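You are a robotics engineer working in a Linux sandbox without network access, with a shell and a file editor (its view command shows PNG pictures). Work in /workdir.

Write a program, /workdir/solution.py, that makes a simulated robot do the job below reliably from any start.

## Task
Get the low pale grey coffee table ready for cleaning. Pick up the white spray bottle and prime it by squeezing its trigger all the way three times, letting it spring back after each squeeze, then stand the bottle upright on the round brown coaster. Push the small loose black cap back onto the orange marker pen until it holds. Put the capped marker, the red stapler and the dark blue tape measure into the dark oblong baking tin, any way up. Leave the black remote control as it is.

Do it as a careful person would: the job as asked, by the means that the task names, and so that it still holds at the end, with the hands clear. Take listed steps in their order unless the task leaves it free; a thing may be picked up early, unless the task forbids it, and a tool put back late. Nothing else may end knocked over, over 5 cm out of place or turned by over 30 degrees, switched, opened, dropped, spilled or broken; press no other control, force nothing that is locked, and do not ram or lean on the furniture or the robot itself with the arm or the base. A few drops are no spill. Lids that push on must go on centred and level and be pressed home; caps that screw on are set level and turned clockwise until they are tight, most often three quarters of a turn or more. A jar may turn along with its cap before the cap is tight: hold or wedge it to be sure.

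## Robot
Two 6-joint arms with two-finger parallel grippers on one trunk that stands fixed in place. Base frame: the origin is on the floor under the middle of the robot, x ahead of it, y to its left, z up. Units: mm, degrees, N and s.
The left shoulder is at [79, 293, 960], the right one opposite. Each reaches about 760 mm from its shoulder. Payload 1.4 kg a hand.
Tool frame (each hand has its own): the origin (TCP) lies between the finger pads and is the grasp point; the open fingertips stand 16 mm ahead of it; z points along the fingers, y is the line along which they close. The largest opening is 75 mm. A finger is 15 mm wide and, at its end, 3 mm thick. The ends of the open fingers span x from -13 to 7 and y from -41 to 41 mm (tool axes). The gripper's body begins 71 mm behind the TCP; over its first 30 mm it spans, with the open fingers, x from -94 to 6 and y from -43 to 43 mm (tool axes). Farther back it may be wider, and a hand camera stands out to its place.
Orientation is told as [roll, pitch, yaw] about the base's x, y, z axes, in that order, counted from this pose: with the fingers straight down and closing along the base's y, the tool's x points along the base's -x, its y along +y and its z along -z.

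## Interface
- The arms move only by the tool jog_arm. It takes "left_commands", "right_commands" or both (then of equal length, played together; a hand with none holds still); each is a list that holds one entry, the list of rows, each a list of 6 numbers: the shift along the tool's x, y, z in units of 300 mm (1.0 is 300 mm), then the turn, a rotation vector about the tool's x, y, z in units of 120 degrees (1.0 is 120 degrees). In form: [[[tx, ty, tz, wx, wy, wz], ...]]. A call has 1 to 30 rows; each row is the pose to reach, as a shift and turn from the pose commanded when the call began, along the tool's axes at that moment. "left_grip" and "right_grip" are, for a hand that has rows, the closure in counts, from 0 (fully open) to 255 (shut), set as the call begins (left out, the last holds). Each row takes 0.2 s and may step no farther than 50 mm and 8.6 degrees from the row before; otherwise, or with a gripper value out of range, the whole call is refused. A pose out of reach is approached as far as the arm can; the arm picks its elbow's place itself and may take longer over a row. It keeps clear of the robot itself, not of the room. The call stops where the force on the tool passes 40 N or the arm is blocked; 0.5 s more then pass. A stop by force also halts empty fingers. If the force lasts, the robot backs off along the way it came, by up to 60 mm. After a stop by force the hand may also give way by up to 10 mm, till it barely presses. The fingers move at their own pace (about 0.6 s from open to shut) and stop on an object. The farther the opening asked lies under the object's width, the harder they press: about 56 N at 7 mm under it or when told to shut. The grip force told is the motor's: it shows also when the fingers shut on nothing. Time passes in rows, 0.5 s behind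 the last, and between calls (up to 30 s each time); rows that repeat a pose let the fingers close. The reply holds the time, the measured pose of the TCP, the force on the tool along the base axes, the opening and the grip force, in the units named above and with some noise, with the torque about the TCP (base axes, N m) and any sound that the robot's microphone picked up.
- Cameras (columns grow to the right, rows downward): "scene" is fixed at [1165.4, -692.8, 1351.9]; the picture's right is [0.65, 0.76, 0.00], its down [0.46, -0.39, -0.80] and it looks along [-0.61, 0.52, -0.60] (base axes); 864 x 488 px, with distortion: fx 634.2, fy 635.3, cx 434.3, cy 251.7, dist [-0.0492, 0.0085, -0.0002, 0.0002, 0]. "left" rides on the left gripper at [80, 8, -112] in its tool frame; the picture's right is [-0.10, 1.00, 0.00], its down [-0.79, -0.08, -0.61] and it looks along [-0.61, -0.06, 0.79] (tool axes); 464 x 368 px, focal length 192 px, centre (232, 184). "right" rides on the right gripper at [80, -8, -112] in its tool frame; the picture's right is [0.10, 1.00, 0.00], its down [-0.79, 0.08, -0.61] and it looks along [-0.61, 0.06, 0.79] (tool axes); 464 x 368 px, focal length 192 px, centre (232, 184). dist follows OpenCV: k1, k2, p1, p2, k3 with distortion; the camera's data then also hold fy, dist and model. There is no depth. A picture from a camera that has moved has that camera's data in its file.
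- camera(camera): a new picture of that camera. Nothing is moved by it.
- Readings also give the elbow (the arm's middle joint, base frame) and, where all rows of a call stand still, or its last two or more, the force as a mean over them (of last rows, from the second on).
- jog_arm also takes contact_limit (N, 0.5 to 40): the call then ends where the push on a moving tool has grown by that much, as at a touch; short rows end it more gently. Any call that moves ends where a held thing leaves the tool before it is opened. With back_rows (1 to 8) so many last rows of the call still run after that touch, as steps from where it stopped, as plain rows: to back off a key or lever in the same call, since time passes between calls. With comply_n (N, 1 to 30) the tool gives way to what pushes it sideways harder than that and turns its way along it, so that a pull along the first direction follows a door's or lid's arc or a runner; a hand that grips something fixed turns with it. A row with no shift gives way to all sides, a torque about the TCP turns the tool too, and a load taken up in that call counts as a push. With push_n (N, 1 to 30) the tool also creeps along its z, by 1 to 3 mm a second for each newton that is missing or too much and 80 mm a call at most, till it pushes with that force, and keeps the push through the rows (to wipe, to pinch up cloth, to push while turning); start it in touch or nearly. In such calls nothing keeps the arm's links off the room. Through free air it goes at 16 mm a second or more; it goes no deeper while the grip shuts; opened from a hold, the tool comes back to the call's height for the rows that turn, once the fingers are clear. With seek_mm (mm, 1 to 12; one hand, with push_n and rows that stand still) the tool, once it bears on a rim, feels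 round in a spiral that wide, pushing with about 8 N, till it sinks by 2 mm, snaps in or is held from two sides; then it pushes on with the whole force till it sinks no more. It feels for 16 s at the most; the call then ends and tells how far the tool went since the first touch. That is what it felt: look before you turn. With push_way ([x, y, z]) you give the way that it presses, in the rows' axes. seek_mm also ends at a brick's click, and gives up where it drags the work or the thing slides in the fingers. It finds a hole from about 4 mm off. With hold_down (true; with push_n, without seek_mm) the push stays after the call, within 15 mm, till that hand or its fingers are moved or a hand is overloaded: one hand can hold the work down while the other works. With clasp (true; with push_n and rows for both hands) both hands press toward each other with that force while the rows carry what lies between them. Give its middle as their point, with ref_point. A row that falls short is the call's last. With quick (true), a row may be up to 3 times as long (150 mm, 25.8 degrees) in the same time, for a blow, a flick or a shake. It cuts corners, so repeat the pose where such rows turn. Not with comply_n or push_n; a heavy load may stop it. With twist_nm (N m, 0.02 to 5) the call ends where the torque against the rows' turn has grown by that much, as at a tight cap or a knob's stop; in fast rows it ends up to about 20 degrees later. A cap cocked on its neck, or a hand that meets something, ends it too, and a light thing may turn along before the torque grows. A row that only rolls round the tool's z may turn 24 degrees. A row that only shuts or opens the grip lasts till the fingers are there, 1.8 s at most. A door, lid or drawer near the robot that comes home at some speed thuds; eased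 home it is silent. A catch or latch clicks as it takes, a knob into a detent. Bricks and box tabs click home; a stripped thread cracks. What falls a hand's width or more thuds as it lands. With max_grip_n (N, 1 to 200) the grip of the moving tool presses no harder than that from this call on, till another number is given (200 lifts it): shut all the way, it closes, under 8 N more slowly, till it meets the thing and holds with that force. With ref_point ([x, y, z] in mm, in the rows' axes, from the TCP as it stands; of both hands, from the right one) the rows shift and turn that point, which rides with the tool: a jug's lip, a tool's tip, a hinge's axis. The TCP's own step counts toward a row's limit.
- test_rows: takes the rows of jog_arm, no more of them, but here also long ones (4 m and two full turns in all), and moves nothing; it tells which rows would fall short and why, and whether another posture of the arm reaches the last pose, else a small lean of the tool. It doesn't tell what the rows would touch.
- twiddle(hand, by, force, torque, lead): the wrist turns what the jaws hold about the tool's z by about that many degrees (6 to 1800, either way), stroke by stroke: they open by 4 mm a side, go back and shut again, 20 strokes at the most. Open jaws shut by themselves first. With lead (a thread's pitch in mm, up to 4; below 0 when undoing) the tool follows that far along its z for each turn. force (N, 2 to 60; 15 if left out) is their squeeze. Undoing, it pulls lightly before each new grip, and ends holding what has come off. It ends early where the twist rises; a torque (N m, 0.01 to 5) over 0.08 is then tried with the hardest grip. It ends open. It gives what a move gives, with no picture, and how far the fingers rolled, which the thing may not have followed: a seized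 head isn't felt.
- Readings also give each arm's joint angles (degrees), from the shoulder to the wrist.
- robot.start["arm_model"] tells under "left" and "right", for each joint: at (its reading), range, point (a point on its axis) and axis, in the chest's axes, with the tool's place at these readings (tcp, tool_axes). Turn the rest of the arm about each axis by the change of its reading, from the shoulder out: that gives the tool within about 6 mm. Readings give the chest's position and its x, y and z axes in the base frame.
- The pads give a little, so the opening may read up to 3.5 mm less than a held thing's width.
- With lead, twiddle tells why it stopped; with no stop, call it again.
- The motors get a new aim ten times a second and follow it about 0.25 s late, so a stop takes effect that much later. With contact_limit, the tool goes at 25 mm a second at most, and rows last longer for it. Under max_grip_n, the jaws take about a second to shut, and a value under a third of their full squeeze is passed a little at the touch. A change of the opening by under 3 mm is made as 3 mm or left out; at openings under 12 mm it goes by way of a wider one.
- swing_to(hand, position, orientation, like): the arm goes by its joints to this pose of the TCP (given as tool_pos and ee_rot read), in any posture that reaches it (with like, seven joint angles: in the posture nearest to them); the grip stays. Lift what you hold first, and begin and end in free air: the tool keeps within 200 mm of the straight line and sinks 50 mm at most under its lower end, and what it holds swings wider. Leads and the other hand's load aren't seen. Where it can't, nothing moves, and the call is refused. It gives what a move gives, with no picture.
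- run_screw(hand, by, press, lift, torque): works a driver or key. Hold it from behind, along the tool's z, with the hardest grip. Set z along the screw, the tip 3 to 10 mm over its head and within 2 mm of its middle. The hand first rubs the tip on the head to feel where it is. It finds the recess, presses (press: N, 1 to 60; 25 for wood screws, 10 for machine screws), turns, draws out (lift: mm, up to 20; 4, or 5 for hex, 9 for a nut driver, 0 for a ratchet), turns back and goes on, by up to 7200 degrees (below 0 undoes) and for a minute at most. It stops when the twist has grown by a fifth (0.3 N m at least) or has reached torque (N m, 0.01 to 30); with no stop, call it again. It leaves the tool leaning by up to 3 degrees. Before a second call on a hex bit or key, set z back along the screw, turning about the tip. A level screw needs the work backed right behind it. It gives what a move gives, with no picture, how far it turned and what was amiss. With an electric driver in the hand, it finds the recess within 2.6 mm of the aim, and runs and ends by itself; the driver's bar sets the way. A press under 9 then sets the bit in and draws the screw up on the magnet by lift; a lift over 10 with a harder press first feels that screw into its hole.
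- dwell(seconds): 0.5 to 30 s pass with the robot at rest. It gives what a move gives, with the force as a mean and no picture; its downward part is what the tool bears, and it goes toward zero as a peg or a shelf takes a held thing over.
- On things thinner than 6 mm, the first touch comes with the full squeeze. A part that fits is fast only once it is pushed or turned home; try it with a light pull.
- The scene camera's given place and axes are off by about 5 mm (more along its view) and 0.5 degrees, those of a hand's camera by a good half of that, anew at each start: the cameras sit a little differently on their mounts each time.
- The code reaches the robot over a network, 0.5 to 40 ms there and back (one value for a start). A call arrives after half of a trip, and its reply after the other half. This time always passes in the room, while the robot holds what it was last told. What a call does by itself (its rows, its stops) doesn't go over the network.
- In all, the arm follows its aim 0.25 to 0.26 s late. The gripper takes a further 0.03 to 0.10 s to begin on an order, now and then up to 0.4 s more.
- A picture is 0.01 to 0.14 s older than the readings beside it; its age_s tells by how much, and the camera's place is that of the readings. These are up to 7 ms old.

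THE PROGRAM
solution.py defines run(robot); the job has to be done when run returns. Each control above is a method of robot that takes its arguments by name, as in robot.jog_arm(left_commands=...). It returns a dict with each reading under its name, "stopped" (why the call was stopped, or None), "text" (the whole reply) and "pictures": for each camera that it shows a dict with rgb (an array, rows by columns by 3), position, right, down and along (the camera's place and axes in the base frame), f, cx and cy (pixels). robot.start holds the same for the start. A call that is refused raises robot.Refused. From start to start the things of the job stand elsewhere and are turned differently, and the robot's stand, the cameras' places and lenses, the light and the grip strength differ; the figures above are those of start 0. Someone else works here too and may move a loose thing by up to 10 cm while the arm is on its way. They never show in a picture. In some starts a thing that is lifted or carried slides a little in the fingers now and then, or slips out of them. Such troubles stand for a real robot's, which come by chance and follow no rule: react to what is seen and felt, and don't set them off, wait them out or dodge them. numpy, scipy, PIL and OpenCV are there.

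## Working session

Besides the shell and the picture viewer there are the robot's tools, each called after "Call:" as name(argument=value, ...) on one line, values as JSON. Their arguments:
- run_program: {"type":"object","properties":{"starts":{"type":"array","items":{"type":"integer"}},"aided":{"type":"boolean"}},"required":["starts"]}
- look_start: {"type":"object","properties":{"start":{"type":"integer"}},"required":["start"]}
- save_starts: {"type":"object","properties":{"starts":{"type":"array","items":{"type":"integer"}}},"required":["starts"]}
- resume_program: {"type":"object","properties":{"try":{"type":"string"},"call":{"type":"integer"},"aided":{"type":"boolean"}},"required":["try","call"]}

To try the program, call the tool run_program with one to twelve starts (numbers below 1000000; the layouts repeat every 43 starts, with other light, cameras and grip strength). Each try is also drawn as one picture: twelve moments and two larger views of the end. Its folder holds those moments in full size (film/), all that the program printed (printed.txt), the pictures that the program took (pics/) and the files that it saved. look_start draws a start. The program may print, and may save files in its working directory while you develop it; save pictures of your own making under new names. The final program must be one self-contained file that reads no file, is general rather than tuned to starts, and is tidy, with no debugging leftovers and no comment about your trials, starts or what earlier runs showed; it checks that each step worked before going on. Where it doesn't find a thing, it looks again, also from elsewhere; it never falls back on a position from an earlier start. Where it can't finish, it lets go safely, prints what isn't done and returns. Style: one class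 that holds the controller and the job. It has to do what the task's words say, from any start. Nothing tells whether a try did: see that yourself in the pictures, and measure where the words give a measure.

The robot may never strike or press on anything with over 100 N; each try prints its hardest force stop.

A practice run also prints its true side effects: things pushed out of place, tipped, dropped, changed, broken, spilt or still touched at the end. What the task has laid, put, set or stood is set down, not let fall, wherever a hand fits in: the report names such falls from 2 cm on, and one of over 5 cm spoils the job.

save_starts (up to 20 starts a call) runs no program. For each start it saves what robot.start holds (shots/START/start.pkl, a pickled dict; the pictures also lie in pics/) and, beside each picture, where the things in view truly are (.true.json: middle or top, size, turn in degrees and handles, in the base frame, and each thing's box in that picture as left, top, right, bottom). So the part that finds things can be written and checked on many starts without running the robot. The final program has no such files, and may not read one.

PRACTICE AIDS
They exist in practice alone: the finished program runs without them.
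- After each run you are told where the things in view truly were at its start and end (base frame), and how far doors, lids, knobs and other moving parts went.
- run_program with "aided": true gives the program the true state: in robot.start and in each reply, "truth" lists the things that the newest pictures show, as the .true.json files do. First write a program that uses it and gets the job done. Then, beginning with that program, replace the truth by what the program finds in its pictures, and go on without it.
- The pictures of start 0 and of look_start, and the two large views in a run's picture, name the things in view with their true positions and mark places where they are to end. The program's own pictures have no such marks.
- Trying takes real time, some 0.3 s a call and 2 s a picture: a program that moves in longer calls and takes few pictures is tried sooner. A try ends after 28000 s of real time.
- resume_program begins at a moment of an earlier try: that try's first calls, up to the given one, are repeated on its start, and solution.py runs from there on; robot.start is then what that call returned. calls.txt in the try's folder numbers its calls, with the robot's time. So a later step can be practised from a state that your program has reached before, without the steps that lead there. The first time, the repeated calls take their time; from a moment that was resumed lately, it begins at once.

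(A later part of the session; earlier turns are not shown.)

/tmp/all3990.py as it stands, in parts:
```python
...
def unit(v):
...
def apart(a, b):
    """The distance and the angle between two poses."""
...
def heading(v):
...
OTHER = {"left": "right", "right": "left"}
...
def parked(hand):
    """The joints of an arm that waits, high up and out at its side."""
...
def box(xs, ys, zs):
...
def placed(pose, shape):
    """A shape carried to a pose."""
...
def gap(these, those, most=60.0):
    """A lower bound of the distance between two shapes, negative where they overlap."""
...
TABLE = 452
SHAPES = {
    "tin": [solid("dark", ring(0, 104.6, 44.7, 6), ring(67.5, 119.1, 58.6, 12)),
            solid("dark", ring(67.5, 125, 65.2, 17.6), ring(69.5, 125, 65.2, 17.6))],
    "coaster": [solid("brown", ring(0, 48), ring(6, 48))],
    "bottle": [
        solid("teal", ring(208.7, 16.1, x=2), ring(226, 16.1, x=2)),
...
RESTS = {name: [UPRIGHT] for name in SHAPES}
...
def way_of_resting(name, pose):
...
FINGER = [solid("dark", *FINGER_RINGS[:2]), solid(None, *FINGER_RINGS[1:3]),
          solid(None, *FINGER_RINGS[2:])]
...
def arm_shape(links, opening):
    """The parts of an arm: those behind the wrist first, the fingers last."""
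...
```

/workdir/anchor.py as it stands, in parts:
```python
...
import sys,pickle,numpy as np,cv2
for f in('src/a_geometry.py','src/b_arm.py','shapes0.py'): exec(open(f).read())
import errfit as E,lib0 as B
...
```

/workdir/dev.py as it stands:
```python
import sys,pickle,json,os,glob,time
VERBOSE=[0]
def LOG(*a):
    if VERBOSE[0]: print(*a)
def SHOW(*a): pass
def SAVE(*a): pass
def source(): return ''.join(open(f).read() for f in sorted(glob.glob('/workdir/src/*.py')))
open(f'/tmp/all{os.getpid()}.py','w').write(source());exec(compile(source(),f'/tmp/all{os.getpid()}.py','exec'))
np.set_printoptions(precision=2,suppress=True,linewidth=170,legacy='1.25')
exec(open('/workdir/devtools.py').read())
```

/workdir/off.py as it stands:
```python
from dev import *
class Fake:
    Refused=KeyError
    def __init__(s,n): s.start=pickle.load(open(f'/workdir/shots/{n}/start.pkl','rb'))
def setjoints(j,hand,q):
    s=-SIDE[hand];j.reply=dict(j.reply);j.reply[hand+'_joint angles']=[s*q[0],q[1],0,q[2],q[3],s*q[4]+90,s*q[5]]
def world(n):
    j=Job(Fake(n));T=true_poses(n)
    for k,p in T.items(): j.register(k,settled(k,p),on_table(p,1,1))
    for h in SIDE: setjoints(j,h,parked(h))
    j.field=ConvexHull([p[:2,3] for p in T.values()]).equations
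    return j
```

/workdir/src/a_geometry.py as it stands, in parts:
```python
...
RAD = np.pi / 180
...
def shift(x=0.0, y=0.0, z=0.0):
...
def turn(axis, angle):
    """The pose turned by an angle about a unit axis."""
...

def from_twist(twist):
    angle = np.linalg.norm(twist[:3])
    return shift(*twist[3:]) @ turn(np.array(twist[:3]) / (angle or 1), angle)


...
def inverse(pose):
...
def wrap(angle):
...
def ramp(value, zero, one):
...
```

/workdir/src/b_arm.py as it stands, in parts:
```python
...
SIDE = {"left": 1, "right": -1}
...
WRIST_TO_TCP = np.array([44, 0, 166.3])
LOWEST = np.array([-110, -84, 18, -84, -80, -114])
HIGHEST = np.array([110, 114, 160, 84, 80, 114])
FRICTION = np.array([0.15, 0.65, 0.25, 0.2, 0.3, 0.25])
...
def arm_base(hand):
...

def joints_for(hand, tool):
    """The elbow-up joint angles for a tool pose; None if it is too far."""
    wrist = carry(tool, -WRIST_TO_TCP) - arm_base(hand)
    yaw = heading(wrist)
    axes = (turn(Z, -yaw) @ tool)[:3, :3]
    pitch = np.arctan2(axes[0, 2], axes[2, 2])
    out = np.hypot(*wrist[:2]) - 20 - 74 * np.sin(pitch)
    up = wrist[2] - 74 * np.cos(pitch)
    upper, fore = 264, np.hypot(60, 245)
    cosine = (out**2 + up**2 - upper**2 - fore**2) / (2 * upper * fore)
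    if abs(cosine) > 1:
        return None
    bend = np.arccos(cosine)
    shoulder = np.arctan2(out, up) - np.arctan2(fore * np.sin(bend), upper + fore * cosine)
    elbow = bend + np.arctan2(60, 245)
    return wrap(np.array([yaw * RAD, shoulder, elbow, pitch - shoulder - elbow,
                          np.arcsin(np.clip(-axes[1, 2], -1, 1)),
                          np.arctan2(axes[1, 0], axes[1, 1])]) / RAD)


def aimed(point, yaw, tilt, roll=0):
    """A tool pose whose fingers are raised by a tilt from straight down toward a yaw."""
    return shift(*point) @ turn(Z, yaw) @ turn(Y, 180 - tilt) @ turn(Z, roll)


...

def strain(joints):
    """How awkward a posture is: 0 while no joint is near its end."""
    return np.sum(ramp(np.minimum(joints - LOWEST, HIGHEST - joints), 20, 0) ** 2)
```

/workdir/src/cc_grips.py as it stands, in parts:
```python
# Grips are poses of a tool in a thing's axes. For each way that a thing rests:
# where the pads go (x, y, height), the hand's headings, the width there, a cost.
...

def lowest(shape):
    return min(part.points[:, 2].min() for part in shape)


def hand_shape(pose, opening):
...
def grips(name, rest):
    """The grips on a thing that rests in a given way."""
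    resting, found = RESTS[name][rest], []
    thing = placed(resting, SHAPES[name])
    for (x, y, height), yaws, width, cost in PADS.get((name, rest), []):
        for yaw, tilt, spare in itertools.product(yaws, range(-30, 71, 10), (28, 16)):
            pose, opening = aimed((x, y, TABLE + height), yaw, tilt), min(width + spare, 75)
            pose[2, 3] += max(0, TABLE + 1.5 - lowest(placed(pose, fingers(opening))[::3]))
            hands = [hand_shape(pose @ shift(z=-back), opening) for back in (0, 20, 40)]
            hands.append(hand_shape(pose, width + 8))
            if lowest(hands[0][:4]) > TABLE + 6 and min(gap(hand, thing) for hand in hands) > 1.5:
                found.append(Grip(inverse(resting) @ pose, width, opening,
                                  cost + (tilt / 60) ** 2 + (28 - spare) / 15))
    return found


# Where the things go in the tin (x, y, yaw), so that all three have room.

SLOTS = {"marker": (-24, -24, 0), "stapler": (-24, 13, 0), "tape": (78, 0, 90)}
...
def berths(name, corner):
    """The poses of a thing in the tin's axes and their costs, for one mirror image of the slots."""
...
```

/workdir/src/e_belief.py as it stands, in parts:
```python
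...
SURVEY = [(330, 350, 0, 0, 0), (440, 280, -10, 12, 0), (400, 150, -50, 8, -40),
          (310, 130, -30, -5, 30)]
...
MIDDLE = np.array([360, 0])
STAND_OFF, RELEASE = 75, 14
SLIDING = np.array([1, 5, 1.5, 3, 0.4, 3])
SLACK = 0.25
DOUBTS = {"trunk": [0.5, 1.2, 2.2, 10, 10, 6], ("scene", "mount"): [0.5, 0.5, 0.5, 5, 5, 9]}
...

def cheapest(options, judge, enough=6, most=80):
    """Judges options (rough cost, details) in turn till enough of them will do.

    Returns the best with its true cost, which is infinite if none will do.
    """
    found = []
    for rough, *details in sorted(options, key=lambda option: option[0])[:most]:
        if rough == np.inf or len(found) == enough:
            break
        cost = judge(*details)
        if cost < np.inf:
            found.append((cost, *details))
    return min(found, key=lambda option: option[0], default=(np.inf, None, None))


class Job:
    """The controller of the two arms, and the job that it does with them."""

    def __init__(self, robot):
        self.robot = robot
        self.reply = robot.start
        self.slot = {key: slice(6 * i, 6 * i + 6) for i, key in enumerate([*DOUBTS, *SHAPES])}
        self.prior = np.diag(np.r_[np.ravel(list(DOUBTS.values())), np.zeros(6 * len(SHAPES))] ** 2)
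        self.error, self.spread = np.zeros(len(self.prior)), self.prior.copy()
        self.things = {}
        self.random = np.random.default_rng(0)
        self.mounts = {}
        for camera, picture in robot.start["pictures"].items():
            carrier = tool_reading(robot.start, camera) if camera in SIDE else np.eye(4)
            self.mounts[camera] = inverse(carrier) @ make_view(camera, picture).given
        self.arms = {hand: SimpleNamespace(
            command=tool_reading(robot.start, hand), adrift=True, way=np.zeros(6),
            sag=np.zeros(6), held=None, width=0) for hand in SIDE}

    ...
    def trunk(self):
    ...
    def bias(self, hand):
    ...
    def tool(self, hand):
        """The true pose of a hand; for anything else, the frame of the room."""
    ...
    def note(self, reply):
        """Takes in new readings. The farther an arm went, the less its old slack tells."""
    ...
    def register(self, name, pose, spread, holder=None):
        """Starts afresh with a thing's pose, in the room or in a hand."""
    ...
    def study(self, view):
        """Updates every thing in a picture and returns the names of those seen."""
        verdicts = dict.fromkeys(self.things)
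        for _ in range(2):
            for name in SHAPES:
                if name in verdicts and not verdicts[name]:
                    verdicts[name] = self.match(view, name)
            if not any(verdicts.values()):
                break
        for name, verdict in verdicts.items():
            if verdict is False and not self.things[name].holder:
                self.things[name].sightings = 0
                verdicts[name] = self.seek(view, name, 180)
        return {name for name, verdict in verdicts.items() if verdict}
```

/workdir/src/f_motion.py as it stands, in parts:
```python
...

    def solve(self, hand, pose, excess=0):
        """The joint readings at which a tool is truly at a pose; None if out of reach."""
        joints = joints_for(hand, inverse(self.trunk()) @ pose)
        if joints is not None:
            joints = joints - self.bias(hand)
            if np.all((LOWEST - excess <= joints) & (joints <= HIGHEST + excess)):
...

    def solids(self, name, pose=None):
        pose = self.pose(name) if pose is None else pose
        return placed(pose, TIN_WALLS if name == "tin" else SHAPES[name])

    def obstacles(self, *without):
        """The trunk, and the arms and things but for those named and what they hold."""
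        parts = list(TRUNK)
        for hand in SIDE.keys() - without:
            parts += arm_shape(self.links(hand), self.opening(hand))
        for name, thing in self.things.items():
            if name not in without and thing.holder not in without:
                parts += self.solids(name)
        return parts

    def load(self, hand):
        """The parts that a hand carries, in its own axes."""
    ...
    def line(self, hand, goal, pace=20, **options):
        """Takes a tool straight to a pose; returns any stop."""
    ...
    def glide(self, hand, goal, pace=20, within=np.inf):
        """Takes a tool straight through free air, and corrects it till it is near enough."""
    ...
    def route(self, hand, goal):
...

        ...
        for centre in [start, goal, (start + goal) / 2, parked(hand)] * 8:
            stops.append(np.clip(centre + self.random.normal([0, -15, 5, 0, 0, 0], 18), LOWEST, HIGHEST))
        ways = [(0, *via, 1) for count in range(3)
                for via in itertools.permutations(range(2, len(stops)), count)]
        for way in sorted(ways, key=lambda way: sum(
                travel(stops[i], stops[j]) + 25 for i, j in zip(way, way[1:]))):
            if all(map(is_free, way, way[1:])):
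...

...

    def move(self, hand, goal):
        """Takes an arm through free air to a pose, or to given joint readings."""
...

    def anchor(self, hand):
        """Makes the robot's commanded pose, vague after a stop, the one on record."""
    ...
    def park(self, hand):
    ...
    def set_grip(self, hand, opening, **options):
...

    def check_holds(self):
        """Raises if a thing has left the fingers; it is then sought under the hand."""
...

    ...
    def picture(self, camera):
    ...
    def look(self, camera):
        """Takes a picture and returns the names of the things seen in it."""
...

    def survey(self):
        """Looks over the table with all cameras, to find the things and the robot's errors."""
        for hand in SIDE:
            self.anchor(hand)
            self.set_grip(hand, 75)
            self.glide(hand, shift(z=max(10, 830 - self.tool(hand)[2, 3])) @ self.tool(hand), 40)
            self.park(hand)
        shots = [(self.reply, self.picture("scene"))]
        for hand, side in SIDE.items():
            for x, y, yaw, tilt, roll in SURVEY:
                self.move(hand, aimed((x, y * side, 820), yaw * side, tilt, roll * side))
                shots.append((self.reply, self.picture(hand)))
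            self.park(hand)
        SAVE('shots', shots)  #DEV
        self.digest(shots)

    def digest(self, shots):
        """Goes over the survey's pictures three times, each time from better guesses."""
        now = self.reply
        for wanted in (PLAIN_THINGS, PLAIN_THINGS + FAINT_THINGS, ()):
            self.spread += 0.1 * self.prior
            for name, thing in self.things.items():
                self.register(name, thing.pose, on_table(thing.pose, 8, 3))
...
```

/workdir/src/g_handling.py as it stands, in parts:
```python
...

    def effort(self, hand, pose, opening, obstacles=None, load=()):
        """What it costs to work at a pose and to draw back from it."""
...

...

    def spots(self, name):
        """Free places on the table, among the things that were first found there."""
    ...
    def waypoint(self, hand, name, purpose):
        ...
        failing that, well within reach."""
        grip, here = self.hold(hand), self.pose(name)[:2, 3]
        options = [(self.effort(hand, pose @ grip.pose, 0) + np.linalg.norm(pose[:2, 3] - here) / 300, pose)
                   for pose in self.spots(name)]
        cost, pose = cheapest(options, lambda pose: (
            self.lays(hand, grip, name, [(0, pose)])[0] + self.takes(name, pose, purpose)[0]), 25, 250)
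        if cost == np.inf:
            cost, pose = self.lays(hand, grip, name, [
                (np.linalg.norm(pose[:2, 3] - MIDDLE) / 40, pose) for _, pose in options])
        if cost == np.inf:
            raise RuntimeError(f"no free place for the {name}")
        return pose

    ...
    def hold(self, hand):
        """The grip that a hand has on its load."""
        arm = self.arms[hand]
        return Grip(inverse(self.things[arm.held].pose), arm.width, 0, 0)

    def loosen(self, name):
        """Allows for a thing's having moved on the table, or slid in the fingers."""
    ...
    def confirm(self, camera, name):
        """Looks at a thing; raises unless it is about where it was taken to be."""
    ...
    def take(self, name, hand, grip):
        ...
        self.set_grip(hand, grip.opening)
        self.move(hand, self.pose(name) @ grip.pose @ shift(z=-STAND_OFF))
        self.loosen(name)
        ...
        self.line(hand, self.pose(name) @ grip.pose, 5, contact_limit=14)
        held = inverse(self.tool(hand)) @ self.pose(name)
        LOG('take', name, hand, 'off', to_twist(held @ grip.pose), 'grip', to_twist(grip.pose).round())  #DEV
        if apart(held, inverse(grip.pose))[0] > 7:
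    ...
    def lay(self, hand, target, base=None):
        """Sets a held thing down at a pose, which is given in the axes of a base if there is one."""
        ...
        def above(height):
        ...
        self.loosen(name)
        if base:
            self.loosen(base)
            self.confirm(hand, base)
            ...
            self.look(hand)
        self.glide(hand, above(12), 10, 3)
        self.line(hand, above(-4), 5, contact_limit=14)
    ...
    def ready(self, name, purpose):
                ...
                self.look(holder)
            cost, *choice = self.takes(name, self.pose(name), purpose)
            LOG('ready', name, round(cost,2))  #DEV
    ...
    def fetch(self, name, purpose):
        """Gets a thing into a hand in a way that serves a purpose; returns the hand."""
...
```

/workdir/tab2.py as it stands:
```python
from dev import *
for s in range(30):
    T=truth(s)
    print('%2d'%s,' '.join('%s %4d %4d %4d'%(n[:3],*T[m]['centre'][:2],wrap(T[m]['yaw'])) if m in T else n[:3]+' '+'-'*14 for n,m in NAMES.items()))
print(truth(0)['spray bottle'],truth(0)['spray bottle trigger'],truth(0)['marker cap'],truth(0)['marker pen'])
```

```bash
cd /workdir; cat > ed.py <<'E'
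def sub(f,a,b):
    f='/workdir/src/'+f;s=open(f).read();assert s.count(a)==1,(f,s.count(a),a);open(f,'w').write(s.replace(a,b))
def cut(f,a,z,b):
    """replace from a up to (not including) z"""
    f='/workdir/src/'+f;s=open(f).read();assert s.count(a)==1,(f,s.count(a),a);i=s.index(a);k=len(s) if z is None else s.index(z,i+1);open(f,'w').write(s[:i]+b+s[k:])
E
python - <<'E'
from ed import *
cut('b_arm.py','def joints_for','def aimed','''def joints_for(hand, tool):
    """The elbow-up joint angles for one or many tool poses; NaN where it is too far."""
    x, y, z = (tool[..., :3, 3] - tool[..., :3, :3] @ WRIST_TO_TCP - arm_base(hand)).T
    yaw = np.arctan2(y, x)
    ahead = np.cos(yaw) * tool[..., 0, :3].T + np.sin(yaw) * tool[..., 1, :3].T
    aside = np.cos(yaw) * tool[..., 1, :3].T - np.sin(yaw) * tool[..., 0, :3].T
    pitch = np.arctan2(ahead[2], tool[..., 2, 2])
    out, up = np.hypot(x, y) - 20 - 74 * np.sin(pitch), z - 74 * np.cos(pitch)
    upper, fore = 264, np.hypot(60, 245)
    cosine = (out**2 + up**2 - upper**2 - fore**2) / (2 * upper * fore)
    bend = np.arccos(np.where(abs(cosine) > 1, np.nan, cosine))
    shoulder = np.arctan2(out, up) - np.arctan2(fore * np.sin(bend), upper + fore * cosine)
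    elbow = bend + np.arctan2(60, 245)
    return wrap(np.array([yaw, shoulder, elbow, pitch - shoulder - elbow,
                          np.arcsin(np.clip(-aside[2], -1, 1)),
                          np.arctan2(aside[0], aside[1])]).T / RAD)


''')
cut('b_arm.py','def strain',None,'''def strain(joints):
    """How awkward postures are: 0 while no joint is near its end, infinite at an end."""
    spare = np.minimum(joints - LOWEST, HIGHEST - joints)
    return np.where(spare > 2, ramp(spare, 20, 0) ** 2, np.inf).sum(axis=-1)


''')
cut('f_motion.py','    def solve','    def solids','''    def readings_for(self, hand, poses):
        """The joint readings at which a tool is truly at one or many poses."""
        return joints_for(hand, inverse(self.trunk()) @ poses) - self.bias(hand)

    def solve(self, hand, pose, excess=0):
        """The joint readings for a pose; None if it is out of reach."""
        joints = self.readings_for(hand, pose)
        return joints if np.all((LOWEST - excess <= joints) & (joints <= HIGHEST + excess)) else None

''')
cut('cc_grips.py','# Grips are','def lowest','''# A grip has a tool's pose in a thing's axes, as it holds and as it comes in. If
# it comes in askew, the closing fingers turn the thing. For each way that a thing
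# rests: where the pads go (x, y, height), the hand's headings, the width, a cost.

Grip = namedtuple("Grip", "pose entry width opening cost")
ALONG, ROUND = (0, 180), range(0, 360, 15)
PADS = {
    ("bottle", 0): [((x, 0, 254 - x / 7), ALONG, 25, abs(x) / 30) for x in (-14, 0, 14)],
    ("stapler", 0): [((x, 0, 44 - x / 7), ALONG, 35.5, abs(x) / 40) for x in (-25, 0, 25)],
    ("tape", 0): [((x, 0, z), ALONG, 31, abs(x) / 25 + (z - 44) / 15)
                  for x, z in ((0, 44), (-14, 44), (14, 44), (0, 55))],
    ("pen", 0): [((x, 0, 7), ALONG, 13.6, abs(x) / 100) for x in (-46, -20, 10)],
    ("marker", 0): [((x, 0, 7), ALONG, 13.6, abs(x) / 100) for x in (-40, -20, 0, 20)],
    ("cap", 0): [((0, 0, 25), ROUND, 14, 0)],
}
TILTS = (-30, -20, -10, 0, 10, 20, 30, 40, 48, 56, 62, 68)
# The ways to come in: how far askew, the spare opening, how far the fingers stay short.
ENTRIES = [(0, 28, 0), (0, 18, 0), (0, 11, 0), (0, 24, 9)]
ASKEW = {"bottle": (18, 36), "stapler": (15, 30, 45), "tape": (15,), "pen": (20,), "marker": (20,)}


''')
cut('cc_grips.py','''    for (x, y, height), yaws''','# Where the things go','''    entries = ENTRIES + [(side * angle, 18 + angle, 0) for angle in ASKEW.get(name, ()) for side in (1, -1)]
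    for (x, y, height), yaws, width, cost in PADS.get((name, rest), []):
        for yaw, tilt, (askew, spare, short) in itertools.product(yaws, TILTS, entries):
            pose = aimed((x, y, TABLE + height), yaw, tilt) @ shift(z=-short)
            pose[2, 3] += max(0, TABLE + 1.5 - lowest(placed(pose, FINGER)))
            entry, opening = spun(pose, askew), min(width + spare, 75)
            hands = [hand_shape(entry @ shift(z=-back), opening) for back in (0, 25)]
            hands.append(hand_shape(pose, width + 8))
            if (lowest(hands[0][:4]) > TABLE + 6 and (height > 20 or not short)
                    and all(gap(hand, thing, 2) > 1.5 for hand in hands)):
                found.append(Grip(inverse(resting) @ pose, inverse(resting) @ entry, width, opening,
                                  cost + (tilt / 60) ** 2 + max(0, 28 - spare) / 14
                                  + abs(askew) / 10 + short / 4))
    return found


''')
sub('a_geometry.py','def from_twist','''def spun(pose, angle):
    """A pose turned on the spot about the vertical."""
    return shift(*pose[:3, 3]) @ turn(Z, angle) @ shift(*-pose[:3, 3]) @ pose


def from_twist''')
cut('g_handling.py','    def effort','    def spots','''    def reach(self, hand, poses):
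        """What it costs an arm to work at each of some poses, and to draw back or rise from it."""
        poses = np.reshape(poses, (-1, 4, 4))
        return sum(strain(self.readings_for(hand, near)) for near in (
            poses, poses @ shift(z=-STAND_OFF), shift(z=25) @ poses)) * 0.7

    def crowding(self, hand, pose, opening, obstacles, load=()):
        """What it costs to work at a pose as near to the obstacles as it is."""
        room = self.room(hand, self.readings_for(hand, pose), opening, obstacles, load, 16)
        if room > 0:
            back = self.readings_for(hand, pose @ shift(z=-STAND_OFF))
            room = min(room, self.room(hand, back, opening, obstacles, (), 16))
        return 4 * ramp(room, 16, 0) ** 2 if room > 0 else np.inf

    def suitable(self, name, rest, purpose):
        """For each hand that is free to, the grips that serve a purpose, with its cost added."""
        found = {hand: [] for hand, arm in self.arms.items() if arm.held in (None, name)}
        for hand, serving in found.items():
            costs = {}
            for grip in grips(name, rest):
                key = grip.pose.tobytes()
                if key not in costs:
                    costs[key] = purpose(hand, grip)
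                if costs[key] < np.inf:
                    serving.append(grip._replace(cost=grip.cost + costs[key]))
        return found

    def takes(self, name, pose, offers, most=400):
        """The cheapest of the offered grips on a thing at a pose: the cost, the hand and the grip."""
        obstacles = self.obstacles(name, *SIDE)

        def crowding(hand, grip):
            swept = [] if np.allclose(grip.pose, grip.entry) else self.solids(name, inverse(grip.pose))
            return self.crowding(hand, pose @ grip.entry, grip.opening, obstacles, swept)

        return cheapest([(cost + grip.cost, hand, grip) for hand, offer in offers.items()
                         for cost, grip in zip(self.reach(hand, [pose @ grip.entry for grip in offer]), offer)],
                        crowding, most)

    def lays(self, hand, grip, name, places, *onto):
        """The cheapest of the places (cost, pose) to lay a thing at: the cost and the pose."""
        obstacles, load = self.obstacles(name, *SIDE, *onto), self.solids(name, inverse(grip.pose))
        costs = self.reach(hand, [pose @ grip.pose for _, pose in places])
        return cheapest([(cost + more, pose) for (cost, pose), more in zip(places, costs)],
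                        lambda pose: self.crowding(hand, pose @ grip.pose, grip.width + RELEASE, obstacles, load),
                        30)[:2]

''')
cut('g_handling.py','        grip, here = self.hold','        if cost == np.inf:\n            raise','''        grip, here = self.hold(hand), self.pose(name)[:2, 3]
        offers, spots = self.suitable(name, 0, purpose), self.spots(name)
        costs = self.reach(hand, [pose @ grip.pose for pose in spots])
        cost, pose = cheapest(
            [(cost + np.linalg.norm(pose[:2, 3] - here) / 200, pose) for cost, pose in zip(costs, spots)],
            lambda pose: self.takes(name, pose, offers, 8)[0] + self.lays(hand, grip, name, [(0, pose)])[0],
            400)[:2]
        if cost == np.inf:
            cost, pose = self.lays(hand, grip, name, [
                (np.linalg.norm(pose[:2, 3] - MIDDLE) / 40, pose) for pose in spots])
''')
sub('g_handling.py','return Grip(inverse(self.things[arm.held].pose), arm.width, 0, 0)','return Grip(inverse(self.things[arm.held].pose), None, arm.width, 0, 0)')
s=open('src/g_handling.py').read()
s=s.replace('self.pose(name) @ grip.pose','self.pose(name) @ grip.entry').replace('held = inverse(self.tool(hand)) @ self.pose(name)\n','held = inverse(self.tool(hand)) @ self.pose(name) @ grip.entry @ inverse(grip.pose)\n')
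open('src/g_handling.py','w').write(s)
cut('g_handling.py','            cost, *choice = self.takes(name, self.pose(name), purpose)','            if cost == np.inf:\n                break','''            pose = self.pose(name)
            rest = way_of_resting(name, pose)
            cost, *choice = self.takes(name, pose, self.suitable(name, rest, purpose))
            LOG('ready', name, round(cost,2))  #DEV
            if cost < np.inf:
                return choice
            cost, *choice = self.takes(name, pose, self.suitable(name, rest, lambda hand, grip: 0))
''')
cut('e_belief.py','def cheapest','class Job','''def cheapest(options, judge, most):
    """The cheapest of the options (cost, details), once a judge has added to their costs.

    No more than so many are judged. The cost is infinite if none will do.
    """
    best = (np.inf, None, None)
    for cost, *details in sorted(options, key=lambda option: option[0])[:most]:
        if cost + 0.05 >= best[0]:
            break
        best = min(best, (cost + judge(*details), *details), key=lambda option: option[0])
    return best


''')
E
cat > /tmp/t1.py <<'E'
import sys;sys.path.insert(0,'/workdir')
from off import *
for n,r in PADS:
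    t=time.time();G=grips(n,r);print(n,len(G),round(time.time()-t,1))
for n in (0,1,3,4,5,6,13,17):
    j=world(n);t=time.time();o=[]
    for name in ('bottle','pen','cap','stapler','tape'):
        if name not in j.things: o.append(name+' ?');continue
        c=[j.takes(name,j.pose(name),j.suitable(name,0,lambda h,g:0 if h==H else np.inf))[0] for H in SIDE]
        o.append('%s %.1f/%.1f'%(name[:3],*c))
    print(n,' '.join(o).replace('inf','-'),round(time.time()-t,1))
E
python /tmp/t1.py
```

```text
bottle 506 0.3
stapler 478 0.5
tape 530 0.3
pen 270 0.2
marker 360 0.3
cap 960 0.5
0 bot 0.4/- pen -/0.2 cap 0.1/0.0 sta -/0.0 tap 0.0/- 0.1
1 bot 2.9/- pen -/0.2 cap 0.0/0.0 sta 4.5/0.0 tap 0.0/- 0.0
3 bot 0.0/0.0 pen 0.3/- cap -/- sta -/- tap -/0.0 0.0
4 bot 4.9/- pen 3.2/0.2 cap 0.0/0.0 sta -/0.0 tap 0.3/- 0.0
5 bot 0.1/1.2 pen -/0.6 cap -/0.9 sta -/0.0 tap 4.8/- 0.5
6 bot 3.0/- pen 2.8/0.2 cap 0.0/0.0 sta 1.7/0.0 tap 0.0/- 0.0
13 bot 0.6/0.0 pen 0.3/- cap -/- sta 0.1/- tap -/0.0 0.0
17 bot 0.6/1.2 pen -/0.4 cap -/0.0 sta -/0.2 tap 2.9/5.9 0.2
```

```bash
cd /workdir; cat > /tmp/t1.py <<'E'
import sys;sys.path.insert(0,'/workdir')
from off import *
j=world(3)
for name in ('cap','stapler'):
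  P=j.pose(name);d=unit((P[:3,3]-arm_base('left'))*[1,1,0])
  for back in range(0,60,5):
    Q=shift(*(-back*d))@P;G=grips(name,0)
    ok=np.isfinite(strain(j.readings_for('left',np.array([Q@g.entry for g in G]))));ok2=np.isfinite(j.reach('left',[Q@g.entry for g in G]))
    print(name,back,ok.sum(),ok2.sum())
    if ok2.sum(): g=G[np.argmax(ok2)];print(j.readings_for('left',Q@g.entry),g.cost);break
print(sorted({round(np.degrees(np.arccos(-(RESTS['cap'][0]@g.pose)[2,2]))) for g in grips('cap',0)}))
for t in (48,52,56): 
  for h in (25,30):
    r=next(r for r in range(700,400,-1) if np.isfinite(strain(joints_for('left',aimed((60+r,300,452+h),0,t)))))
    print(t,h,r,joints_for('left',aimed((60+r,300,452+h),0,t)),lowest(hand_shape(aimed((0,0,h),0,t),30)[:4]))
E
python /tmp/t1.py
```

```text
cap 0 1 1
[-23.98 111.78  39.28 -18.9    4.47   4.04] 3.1757142857142857
stapler 0 0 0
stapler 5 0 0
stapler 10 0 0
stapler 15 0 0
stapler 20 0 0
stapler 25 0 0
stapler 30 0 0
stapler 35 0 0
stapler 40 0 0
stapler 45 2 2
[-13.12 110.13  33.11   8.55 -40.6  -50.5 ] 4.265000000000001
[0, 10, 20, 30, 40, 48, 56]
48 25 579 [  0.   111.96  40.93 -20.9    0.     0.  ] 29.19283841931057
48 30 584 [  0.   111.76  39.73 -19.49   0.     0.  ] 34.19283841931057
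52 25 578 [  0.  111.8  45.3 -29.1   0.    0. ] 18.871856730439326
52 30 585 [  0.   111.94  43.08 -27.02   0.     0.  ] 23.871856730439326
56 25 574 [  0.   111.98  49.54 -37.52   0.     0.  ] 7.31047847739535
56 30 581 [  0.   111.84  47.84 -35.68   0.     0.  ] 12.31047847739535
```

```bash
cd /workdir; python - <<'E'
import pickle
s=pickle.load(open('shots/3/start.pkl','rb'))
m=s['arm_model']['left']
for k,v in m.items(): print(k,v)
E
python tab2.py 2>/dev/null | head -34
```

```text
at [28.9, 44.96, 0.0, 92.1, 42.59, 90.39, 28.61]
range [[-148.0, 173.0], [-88.0, 118.0], [0.0, 0.0], [2.0, 175.0], [-88.0, 88.0], [2.0, 178.0], [-118.0, 118.0]]
point [[60.0, 300.0, -40.9], [77.5, 290.3, 0.0], [77.5, 290.3, 0.0], [240.8, 200.1, 186.8], [425.4, 98.2, 48.3], [460.3, 79.0, -25.4], [426.1, 98.2, -61.0]]
axis [[0.0, 0.0, -1.0], [0.4834, 0.8754, 0.0], [0.0, 0.0, 0.0], [0.4834, 0.8754, 0.0], [0.4834, 0.8754, 0.0], [0.8754, -0.4833, 0.006], [-0.0086, -0.0031, 1.0]]
slides [False, False, False, False, False, False, False]
tcp [383.2, 98.8, -192.4]
tool_axes [[-1.0, 0.0051, -0.0086], [0.0051, 1.0, 0.0031], [0.0086, 0.0031, -1.0]]
 0 bot  669  140   -7 coa  640   18 -101 pen  437 -119  107 cap  320  -68    0 tin  430   41    0 sta  357 -350    6 tap  286  206 -143 rem  695 -268   60
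 1 bot  663  106   90 coa  625  -50   42 pen  435 -101  107 cap  318  -50    0 tin  379  117  179 sta  281 -224 -130 tap  367  331  -54 rem  693 -250   60
 2 bot  596  307 -153 coa  579  104  100 pen  387   43  107 cap  270   94    0 tin  368  201  176 sta  414  -63 -145 tap  434  334   52 rem  645 -106   60
 3 bot  262  -67   24 coa  315   50 -173 pen  479  101  -73 cap  596   50 -180 tin  526 -116  -84 sta  647  227 -102 tap  403 -305   81 rem  221  250 -120
 4 bot  699  135   83 coa  635  -84  158 pen  437  -85  108 cap  320  -34    0 tin  418  147 -174 sta  474 -182 -165 tap  394  288  132 rem  695 -234   60
 5 bot  520   -4  -70 coa  511 -157  -49 pen  348 -151  107 cap  231 -100    0 tin  318   40  -91 sta  279 -274   96 tap  325  207  161 rem --------------
 6 bot  685  166   59 coa  622  -32  -72 pen  437  -57  107 cap  320   -6    0 tin  421  215  161 sta  275 -228   70 tap  345  390   12 rem --------------
 7 bot  646  237  -16 coa  658   10 -165 pen  441  -51  107 cap  324    0    0 tin  423  123   16 sta  285 -254  134 tap  481  317   42 rem --------------
 8 bot  653  146  -34 coa  654  -38   98 pen  387  -76  108 cap  270  -25    0 tin  352   84 -179 sta  350 -280  -76 tap  435  299  -13 rem  645 -225   60
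 9 bot  629  199  -30 coa  655    0  -89 pen  438   -1  107 cap  321   50    0 tin  415  161  -11 sta  307 -213   -9 tap  368  317   91 rem --------------
10 bot  567  146   56 coa  651  -26   26 pen  387  -79  107 cap  270  -28    0 tin  358  156  -73 sta  342 -325   84 tap  345  351  -22 rem  645 -228   60
11 bot  572    9   64 coa  600 -134   -1 pen  348 -151  108 cap  231 -100    0 tin  301   12  169 sta  313 -308   -5 tap  397  210   90 rem  606 -300   60
12 bot  603  213   34 coa  667   97  105 pen  531  -55  153 cap  412 -101   45 tin  313   37  -18 sta  567 -218 -116 tap  386  245   45 rem --------------
13 bot  303 -130  -32 coa  283  118   99 pen  485  101  -73 cap  602   50 -180 tin  528  -77    6 sta  552  264    6 tap  498 -317   67 rem  227  250 -120
14 bot  652  -66  -41 coa  626 -243  -93 pen  437 -234  107 cap  320 -183    0 tin  380  -63    0 sta  370 -499   90 tap  369   68  -83 rem --------------
15 bot  586   78  141 coa  550  -85   57 pen  397 -101  107 cap  280  -50    0 tin  355  138  153 sta  371 -247   56 tap  354  313  179 rem --------------
16 bot  588  238   73 coa  599  -46  -69 pen  437  -66  107 cap  320  -15    0 tin  380  105    0 sta  387 -278  134 tap  359  243  -84 rem  695 -215   60
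17 bot  653   64 -174 coa  729 -156 -101 pen  538 -151  107 cap  421 -100    0 tin  429    8 -180 sta  562 -287 -176 tap  377  124  164 rem --------------
18 bot  631  178   25 coa  653  -64    9 pen  487  -46  107 cap  370    5    0 tin  469  231   92 sta  335 -158   -3 tap  350  311  -41 rem --------------
19 bot  564  148 -141 coa  629  -45   54 pen  437  -99  107 cap  320  -48    0 tin  329   80 -167 sta  323 -326 -110 tap  311  232  -44 rem --------------
20 bot  662 -115   42 coa  673 -264  158 pen  437 -324  107 cap  320 -273    0 tin  376 -161  168 sta  281 -441  124 tap  430  -38  172 rem --------------
21 bot  633  164  -15 coa  662  -29   73 pen  417  -51  107 cap  300    0    0 tin  360  120    0 sta  391 -271  -42 tap  276  321   96 rem  675 -200   60
22 bot  649  119  142 coa  602 -133    4 pen  437 -119  108 cap  320  -68    0 tin  426   87 -156 sta  287 -232 -160 tap  442  268  133 rem --------------
23 bot  621    6  106 coa  633 -153  102 pen  419 -151  108 cap  302 -100    0 tin  449   55  110 sta  267 -281   31 tap  277  227   65 rem  677 -300   60
24 bot  518  -91   38 coa  545 -219  175 pen  387 -276  107 cap  270 -225    0 tin  264  -60    5 sta  348 -519  111 tap  468  109  171 rem  645 -425   60
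25 bot  556  -97  -92 coa  669 -154  136 pen  495 -201  107 cap  378 -150    0 tin  367   12 -164 sta  523 -444   83 tap  390  173  -74 rem  753 -350   60
26 bot  668 -209    1 coa  658 -325  164 pen  437 -338  107 cap  320 -287    0 tin  409 -138    5 sta  266 -496  175 tap  327   41  115 rem --------------
27 bot  524  101  109 coa  599  -43   71 pen  407 -101  107 cap  290  -50    0 tin  314  105   14 sta  489 -245  -60 tap  271  257   49 rem --------------
28 bot  517 -154   61 coa  615 -310 -123 pen  387 -351  107 cap  270 -300    0 tin  290 -181  -18 sta  210 -507   61 tap  376  -31  160 rem --------------
29 bot  578  273  173 coa  645   52  107 pen  437   -8  107 cap  320   43    0 tin  368  186 -178 sta  477 -167  127 tap  354  366   58 rem --------------
{'name': 'spray bottle', 'centre': [669.0, 140.0, 587.0], 'size': [111.0, 58.0, 270.0], 'yaw': -7.0, 'tilt': 0, 'foot_top_z': [452.0, 722.0], 'box': [571, 207, 633, 348]} {'name': 'spray bottle trigger', 'centre': [632.0, 145.0, 677.0], 'handles': [[625.0, 146.0, 672.0]], 'moves': 'turns', 'axis': [-0.13, -0.99, 0.0], 'pivot': [636.0, 144.0, 700.0], 'now': -0.0, 'shut_open': [0.0, 20.0], 'box': [590, 224, 600, 242]} {'name': 'marker cap', 'centre': [320.0, -68.0, 467.0], 'size': [14.0, 14.0, 31.0], 'yaw': 0.0, 'tilt': 0, 'foot_top_z': [452.0, 483.0], 'box': [400, 276, 407, 292]} {'name': 'marker pen', 'centre': [437.0, -119.0, 459.0], 'size': [14.0, 14.0, 124.0], 'yaw': 107.0, 'tilt': 90, 'foot_top_z': [452.0, 466.0], 'box': [394, 311, 446, 339]}
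```

```bash
cd /workdir; python - <<'E'
from ed import *
sub('b_arm.py','''LOWEST = np.array([-110, -84, 18, -84, -80, -114])
HIGHEST = np.array([110, 114, 160, 84, 80, 114])''','''LOWEST = np.array([-110, -84, 16, -85, -83, -115])
HIGHEST = np.array([110, 118, 165, 85, 83, 115])''')
E
cat > /tmp/t1.py <<'E'
import sys;sys.path.insert(0,'/workdir')
from off import *
B=SHAPES['bottle'];rest=[B[i] for i in (2,5,6,8)]
for roll in (0,180):
 for tilt in (60,70,80,90,100):
  print(roll,tilt,end=': ')
  for z in (206,210,214):
   for short in (3,7):
    o=[min(gap(hand_shape(aimed((x,0,z),90,tilt,roll)@shift(z=-short),op),rest) for x,op in ((-13,75),(-10,62),(-7.5,51)))]
    print(z,short,'%.0f'%o[0],end=' | ')
  print()
E
python /tmp/t1.py
```

```text
0 60: 206 3 -14 | 206 7 -10 | 210 3 -14 | 210 7 -10 | 214 3 -14 | 214 7 -13 | 
0 70: 206 3 -9 | 206 7 -5 | 210 3 -9 | 210 7 -9 | 214 3 -11 | 214 7 -12 | 
0 80: 206 3 -4 | 206 7 -4 | 210 3 -7 | 210 7 -7 | 214 3 -10 | 214 7 -11 | 
0 90: 206 3 -2 | 206 7 -2 | 210 3 -5 | 210 7 -5 | 214 3 -8 | 214 7 -8 | 
0 100: 206 3 1 | 206 7 2 | 210 3 -3 | 210 7 -2 | 214 3 -6 | 214 7 -5 | 
180 60: 206 3 3 | 206 7 4 | 210 3 0 | 210 7 0 | 214 3 -3 | 214 7 -2 | 
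180 70: 206 3 7 | 206 7 7 | 210 3 3 | 210 7 3 | 214 3 -1 | 214 7 1 | 
180 80: 206 3 8 | 206 7 9 | 210 3 6 | 210 7 6 | 214 3 2 | 214 7 3 | 
180 90: 206 3 6 | 206 7 7 | 210 3 8 | 210 7 9 | 214 3 5 | 214 7 5 | 
180 100: 206 3 4 | 206 7 6 | 210 3 5 | 210 7 7 | 214 3 7 | 214 7 8 | 
```

```bash
cd /workdir; cat > src/h_bottle.py <<'E'
    # The bottle: one hand holds its head, the other pinches trigger and collar.

    def on_coaster(self, hand, grip):
        """The cost and the pose of standing the bottle on the coaster."""
        top = self.pose("coaster") @ shift(z=6)
        return self.lays(hand, grip, "bottle", [(0, top @ turn(Z, yaw)) for yaw in range(0, 360, 10)], "coaster")

    def plan_squeeze(self, hand):
        """Where to hold the bottle, and the other hand's pose in the bottle's axes."""
        other, grip = OTHER[hand], self.hold(hand)
        obstacles, here = self.obstacles("bottle", *SIDE), self.pose("bottle")[:3, 3]
        poses = np.array([shift(*place) @ turn(Z, yaw) for yaw in range(0, 360, 10) for place in box(
            range(330, 640, 30), range(-180, 181, 30), (TABLE + 50, TABLE + 105))])
        costs = self.reach(hand, poses @ grip.pose) + np.linalg.norm((poses[:, :3, 3] - here) * [1, 1, 3], axis=1) / 300

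        def crowding(pose, pinch):
            links = self.links(hand, self.readings_for(hand, pose @ grip.pose))
            if gap(self.solids("bottle", pose), obstacles) < 25:
                return np.inf
            return (self.crowding(hand, pose @ grip.pose, grip.width, obstacles)
                    + self.crowding(other, pose @ pinch, 75, obstacles + arm_shape(links, grip.width)))

        cost, pose, pinch = cheapest(
            [(cost, pose, pinch) for pinch in PINCHES
             for cost, pose in zip(costs + self.reach(other, poses @ pinch), poses) if cost < np.inf],
            crowding, 600)
        LOG('squeeze plan', round(cost,2), pose is not None and pose[:3,3])  #DEV
        if cost == np.inf:
            raise RuntimeError("no place to work the trigger")
        return pose, pinch

    def prime_bottle(self):
        hand = self.fetch("bottle", lambda hand, grip: self.on_coaster(hand, grip)[0])
        other, (pose, pinch) = OTHER[hand], self.plan_squeeze(hand)
        self.park(other)
        self.set_grip(other, 75)
        self.move(hand, pose @ self.hold(hand).pose)
        self.loosen("bottle")
        self.look("scene")
        self.move(other, self.pose("bottle") @ pinch @ shift(z=-STAND_OFF))
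        for back in (35, 0):
            self.confirm(other, "bottle")
            self.glide(other, self.pose("bottle") @ pinch @ shift(z=-back), 8, 2)
        self.look(other)  #DEV
        while self.squeezes < 3:
            self.set_grip(other, 0)
            self.wait(0.6)
            closed = self.opening(other)
            LOG('squeezed', closed)  #DEV
            self.look(other)  #DEV
            self.set_grip(other, 75)
            self.wait(0.8)
            if abs(closed - SQUEEZED) > 5:
                raise RuntimeError("the trigger didn't go all the way")
            self.squeezes += 1
        self.glide(other, self.tool(other) @ shift(z=-STAND_OFF), 12)

    def stand_bottle(self):
        hand = self.fetch("bottle", lambda hand, grip: self.on_coaster(hand, grip)[0])
        self.park(OTHER[hand])
        self.loosen("bottle")
        self.look("scene")
        cost, pose = self.on_coaster(hand, self.hold(hand))
        if cost == np.inf:
            raise RuntimeError("the coaster is out of reach")
        self.lay(hand, inverse(self.pose("coaster")) @ pose, "coaster")
        self.look(hand)

E
cat > src/j_tin.py <<'E'
    # The tin.

    def in_tin(self, hand, grip, name, corner):
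        """The cost and the pose of laying a thing in its slot of the tin."""
        tin = self.pose("tin")
        return self.lays(hand, grip, name, [(cost, tin @ pose) for cost, pose in berths(name, corner)])

    def choose_corner(self):
        """The mirror image of the slots that the hands serve best."""
        def cost(name, corner):
            offers = self.suitable(name, 0, lambda hand, grip: self.in_tin(hand, grip, name, corner)[0])
            easiest = min((grip.cost for offer in offers.values() for grip in offer), default=30)
            if name not in self.things:
                return easiest
            if self.things[name].holder:
                hand = self.things[name].holder
                return min(easiest + 3, self.in_tin(hand, self.hold(hand), name, corner)[0])
            return min(easiest + 3, self.takes(name, self.pose(name), offers, 40)[0])

        LOG('corners', [[round(cost(n,c),1) for n in SLOTS] for c in itertools.product((1, -1), repeat=2)])  #DEV
        return min(itertools.product((1, -1), repeat=2), key=lambda corner: sum(cost(name, corner) for name in SLOTS))

    def stow(self, name):
        self.corner = self.corner or self.choose_corner()
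        hand = self.fetch(name, lambda hand, grip: self.in_tin(hand, grip, name, self.corner)[0])
        cost, pose = self.in_tin(hand, self.hold(hand), name, self.corner)
        if cost == np.inf:
            raise RuntimeError("the tin is out of reach")
        self.lay(hand, inverse(self.pose("tin")) @ pose, "tin")
        self.look(hand)  #DEV
        self.packed[name] = inverse(self.pose("tin")) @ self.pose(name)
        del self.things[name]

E
cat > src/k_job.py <<'E'
    # The job.

    def withdraw(self):
        """Draws the hands back from whatever they were at."""
        for hand, arm in self.arms.items():
            obstacles, load = self.obstacles(hand), self.load(hand)
            if self.room(hand, self.joints(hand), self.opening(hand), obstacles, load) < 20:
                goal = shift(z=40) @ self.tool(hand) if arm.held else self.tool(hand) @ shift(z=-STAND_OFF)
                self.line(hand, goal, 10)

    def attempt(self, step):
        """Does a step, looking about and starting it anew after any mishap."""
        for tries in range(ATTEMPTS):
            try:
                if tries:
                    self.withdraw()
                    self.look("scene")
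                step()
                return True
            except (RuntimeError, self.robot.Refused) as trouble:
                print("Trying again:", trouble)
                LOG('TROUBLE', trouble, traceback.extract_tb(trouble.__traceback__)[1:] and [(f.name,f.lineno) for f in traceback.extract_tb(trouble.__traceback__)[1:]])  #DEV
        return False
E
python - <<'E'
from ed import *
sub('cc_grips.py','# Where the things go','''# The hand that works the trigger comes from either side, with its camera up.

PINCHES = [aimed((-13, 0, 208), yaw, tilt, 180) @ shift(z=-4) for yaw in (90, -90) for tilt in (75, 88)]
SQUEEZED = 50

# Where the things go''')
sub('e_belief.py','''STAND_OFF, RELEASE = 75, 14
''','''STAND_OFF, RELEASE = 75, 14
ATTEMPTS = 5
''')
sub('e_belief.py','''        self.things = {}
''','''        self.things, self.packed, self.field = {}, {}, None
        self.squeezes, self.corner = 0, None
''')
sub('f_motion.py','''                parts += self.solids(name)
        return parts''','''                parts += self.solids(name)
        for name, pose in self.packed.items():
            parts += self.solids(name, self.pose("tin") @ pose)
        return parts''')
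sub('f_motion.py','''    def check_holds''','''    def wait(self, seconds):
        self.note(self.robot.dwell(seconds=seconds))
        self.check_holds()

    def check_holds''')
sub('f_motion.py','''            stops.append(np.clip(centre + self.random.normal([0, -15, 5, 0, 0, 0], 18), LOWEST, HIGHEST))
''','''            stops.append(np.clip(centre + self.random.normal([0, -15, 5, 0, 0, 0], 18), LOWEST, HIGHEST))
        if self.arms[hand].held == "bottle":
            stops[2:] += [shares @ [start, goal] for shares in np.array([[0.5, 0.5], [0.7, 0.3], [0.3, 0.7]])]
            stops[2:] = [joints for joints in (self.levelled(hand, stop) for stop in stops[2:]) if joints is not None]
''')
sub('f_motion.py','''    def move(self''','''    def levelled(self, hand, joints):
        """Joint readings near given ones at which the held thing is upright."""
        pose, grip = self.links(hand, joints)[6], self.hold(hand).pose
        thing = pose @ inverse(grip)
        upright = turn(Z, heading(thing[:2, 0])) @ grip
        return self.solve(hand, shift(*pose[:3, 3] - upright[:3, 3]) @ upright)

    def move(self''')
cut('f_motion.py','    def survey','    def digest','''    def survey(self):
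        """Looks over the table with all cameras, to find the things and the robot's errors."""
        for hand in SIDE:
            self.anchor(hand)
            self.set_grip(hand, 75)
            self.glide(hand, shift(z=max(10, 830 - self.tool(hand)[2, 3])) @ self.tool(hand), 40)
            self.park(hand)
        shots = [(self.reply, self.picture("scene"))]
        for hand, side in SIDE.items():
            for x, y, yaw, tilt, roll in SURVEY:
                self.move(hand, aimed((x, y * side, 820), yaw * side, tilt, roll * side))
                shots.append((self.reply, self.picture(hand)))
            self.park(hand)
        SAVE('shots', shots)  #DEV
        self.digest(shots)
        self.field = ConvexHull([self.pose(name)[:2, 3] for name in self.things]).equations

    def find(self, name):
        """Looks for a thing that has gone, from more and more places."""
        raise RuntimeError(f"the {name} can't be found")

''')
sub('e_belief.py','''        for name, verdict in verdicts.items():
            if verdict is False and not self.things[name].holder:
''','''        for name, verdict in verdicts.items():
            if verdict is False and not self.things[name].holder:
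''')
cut('g_handling.py','        if base:\n            self.loosen(base)','        self.glide(hand, above(12)','''        before = above(0)
        self.look("scene")
        self.look(hand)
        if base and not self.things[base].sightings:
            self.find(base)
        if apart(before, above(0))[0] > 25:
            raise RuntimeError(f"the {base or name} has moved")
''')
E
cat > x3.py <<'E'
def run(robot):
    j=Job(robot);j.survey()
    r=[j.attempt(s) for s in (j.prime_bottle,j.stand_bottle,lambda:j.stow('stapler'),lambda:j.stow('tape'))]
    for h in SIDE: j.attempt(lambda:j.park(h))
    print(r)
E
cat > /tmp/t1.py <<'E'
import sys;sys.path.insert(0,'/workdir')
from off import *
def hold(j,name,hand,g):
    j.register(name,inverse(g.pose),np.zeros((6,6)),hand);j.arms[hand].held=name;j.arms[hand].width=g.width
for n in range(0,30):
    j=world(n);t=time.time();o=[]
    P=j.pose('bottle');c,h,g=j.takes('bottle',P,j.suitable('bottle',0,lambda h,g:j.on_coaster(h,g)[0]));o.append('bot %.1f %s'%(c,h))
    if h:
        setjoints(j,h,j.solve(h,P@g.pose,9) if j.solve(h,P@g.pose,9) is not None else parked(h));hold(j,'bottle',h,g)
        try: p,_=j.plan_squeeze(h);o.append(str(p[:3,3]))
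        except RuntimeError as e: o.append(str(e))
    j=world(n);j.register('bottle',j.pose('coaster')@shift(z=6),np.zeros((6,6)))
    t1=time.time();VERBOSE[0]=1;print(n,*o,end=' ');j.choose_corner();VERBOSE[0]=0
    if n<3: print(round(t1-t,1),round(time.time()-t1,1))
E
python /tmp/t1.py
```

```text
Still running in the background as job /tmp/bash_jobs.1000/1240814959f5 (pid 4085).
```

```bash
cat /tmp/bash_jobs.1000/1240814959f5/std*; kill -- -$(cat /tmp/bash_jobs.1000/1240814959f5/pid); cd /workdir; cat > /tmp/t2.py <<'E'
import sys;sys.path.insert(0,'/workdir')
from off import *
import cProfile,pstats
j=world(0);VERBOSE[0]=1
cProfile.run('j.choose_corner()','/tmp/p');pstats.Stats('/tmp/p').sort_stats('tottime').print_stats(10)
E
timeout 200 python /tmp/t2.py | cut -c1-150
```

```text
corners [[1.7, 2.0, 2.4], [1.7, 1.9, 2.4], [1.7, 2.2, 1.6], [1.8, 2.1, 1.6]]
Thu Dec 31 09:55:15 2026    /tmp/p

         119189163 function calls (118720540 primitive calls) in 156.744 seconds

   Ordered by: internal time
   List reduced from 137 to 10 due to restriction <10>

   ncalls  tottime  percall  cumtime  percall filename:lineno(function)
   144740   33.739    0.000   76.746    0.001 /tmp/all4118.py:223(gap)
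 22499352   32.525    0.000   32.525    0.000 {method 'reduce' of 'numpy.ufunc' objects}
  6269950   18.359    0.000   19.014    0.000 /tmp/all4118.py:61(carry)
  1152840    8.704    0.000   13.120    0.000 /tmp/all4118.py:33(turn)
  1193483    6.895    0.000   33.759    0.000 /tmp/all4118.py:216(placed)
   158808    6.189    0.000    7.970    0.000 /tmp/all4118.py:144(joints_for)
  1660387    5.911    0.000    9.025    0.000 /tmp/all4118.py:54(inverse)
 12197454    4.168    0.000   25.743    0.000 {method 'min' of 'numpy.ndarray' objects}
 10138774    3.314    0.000   17.753    0.000 {method 'max' of 'numpy.ndarray' objects}
```

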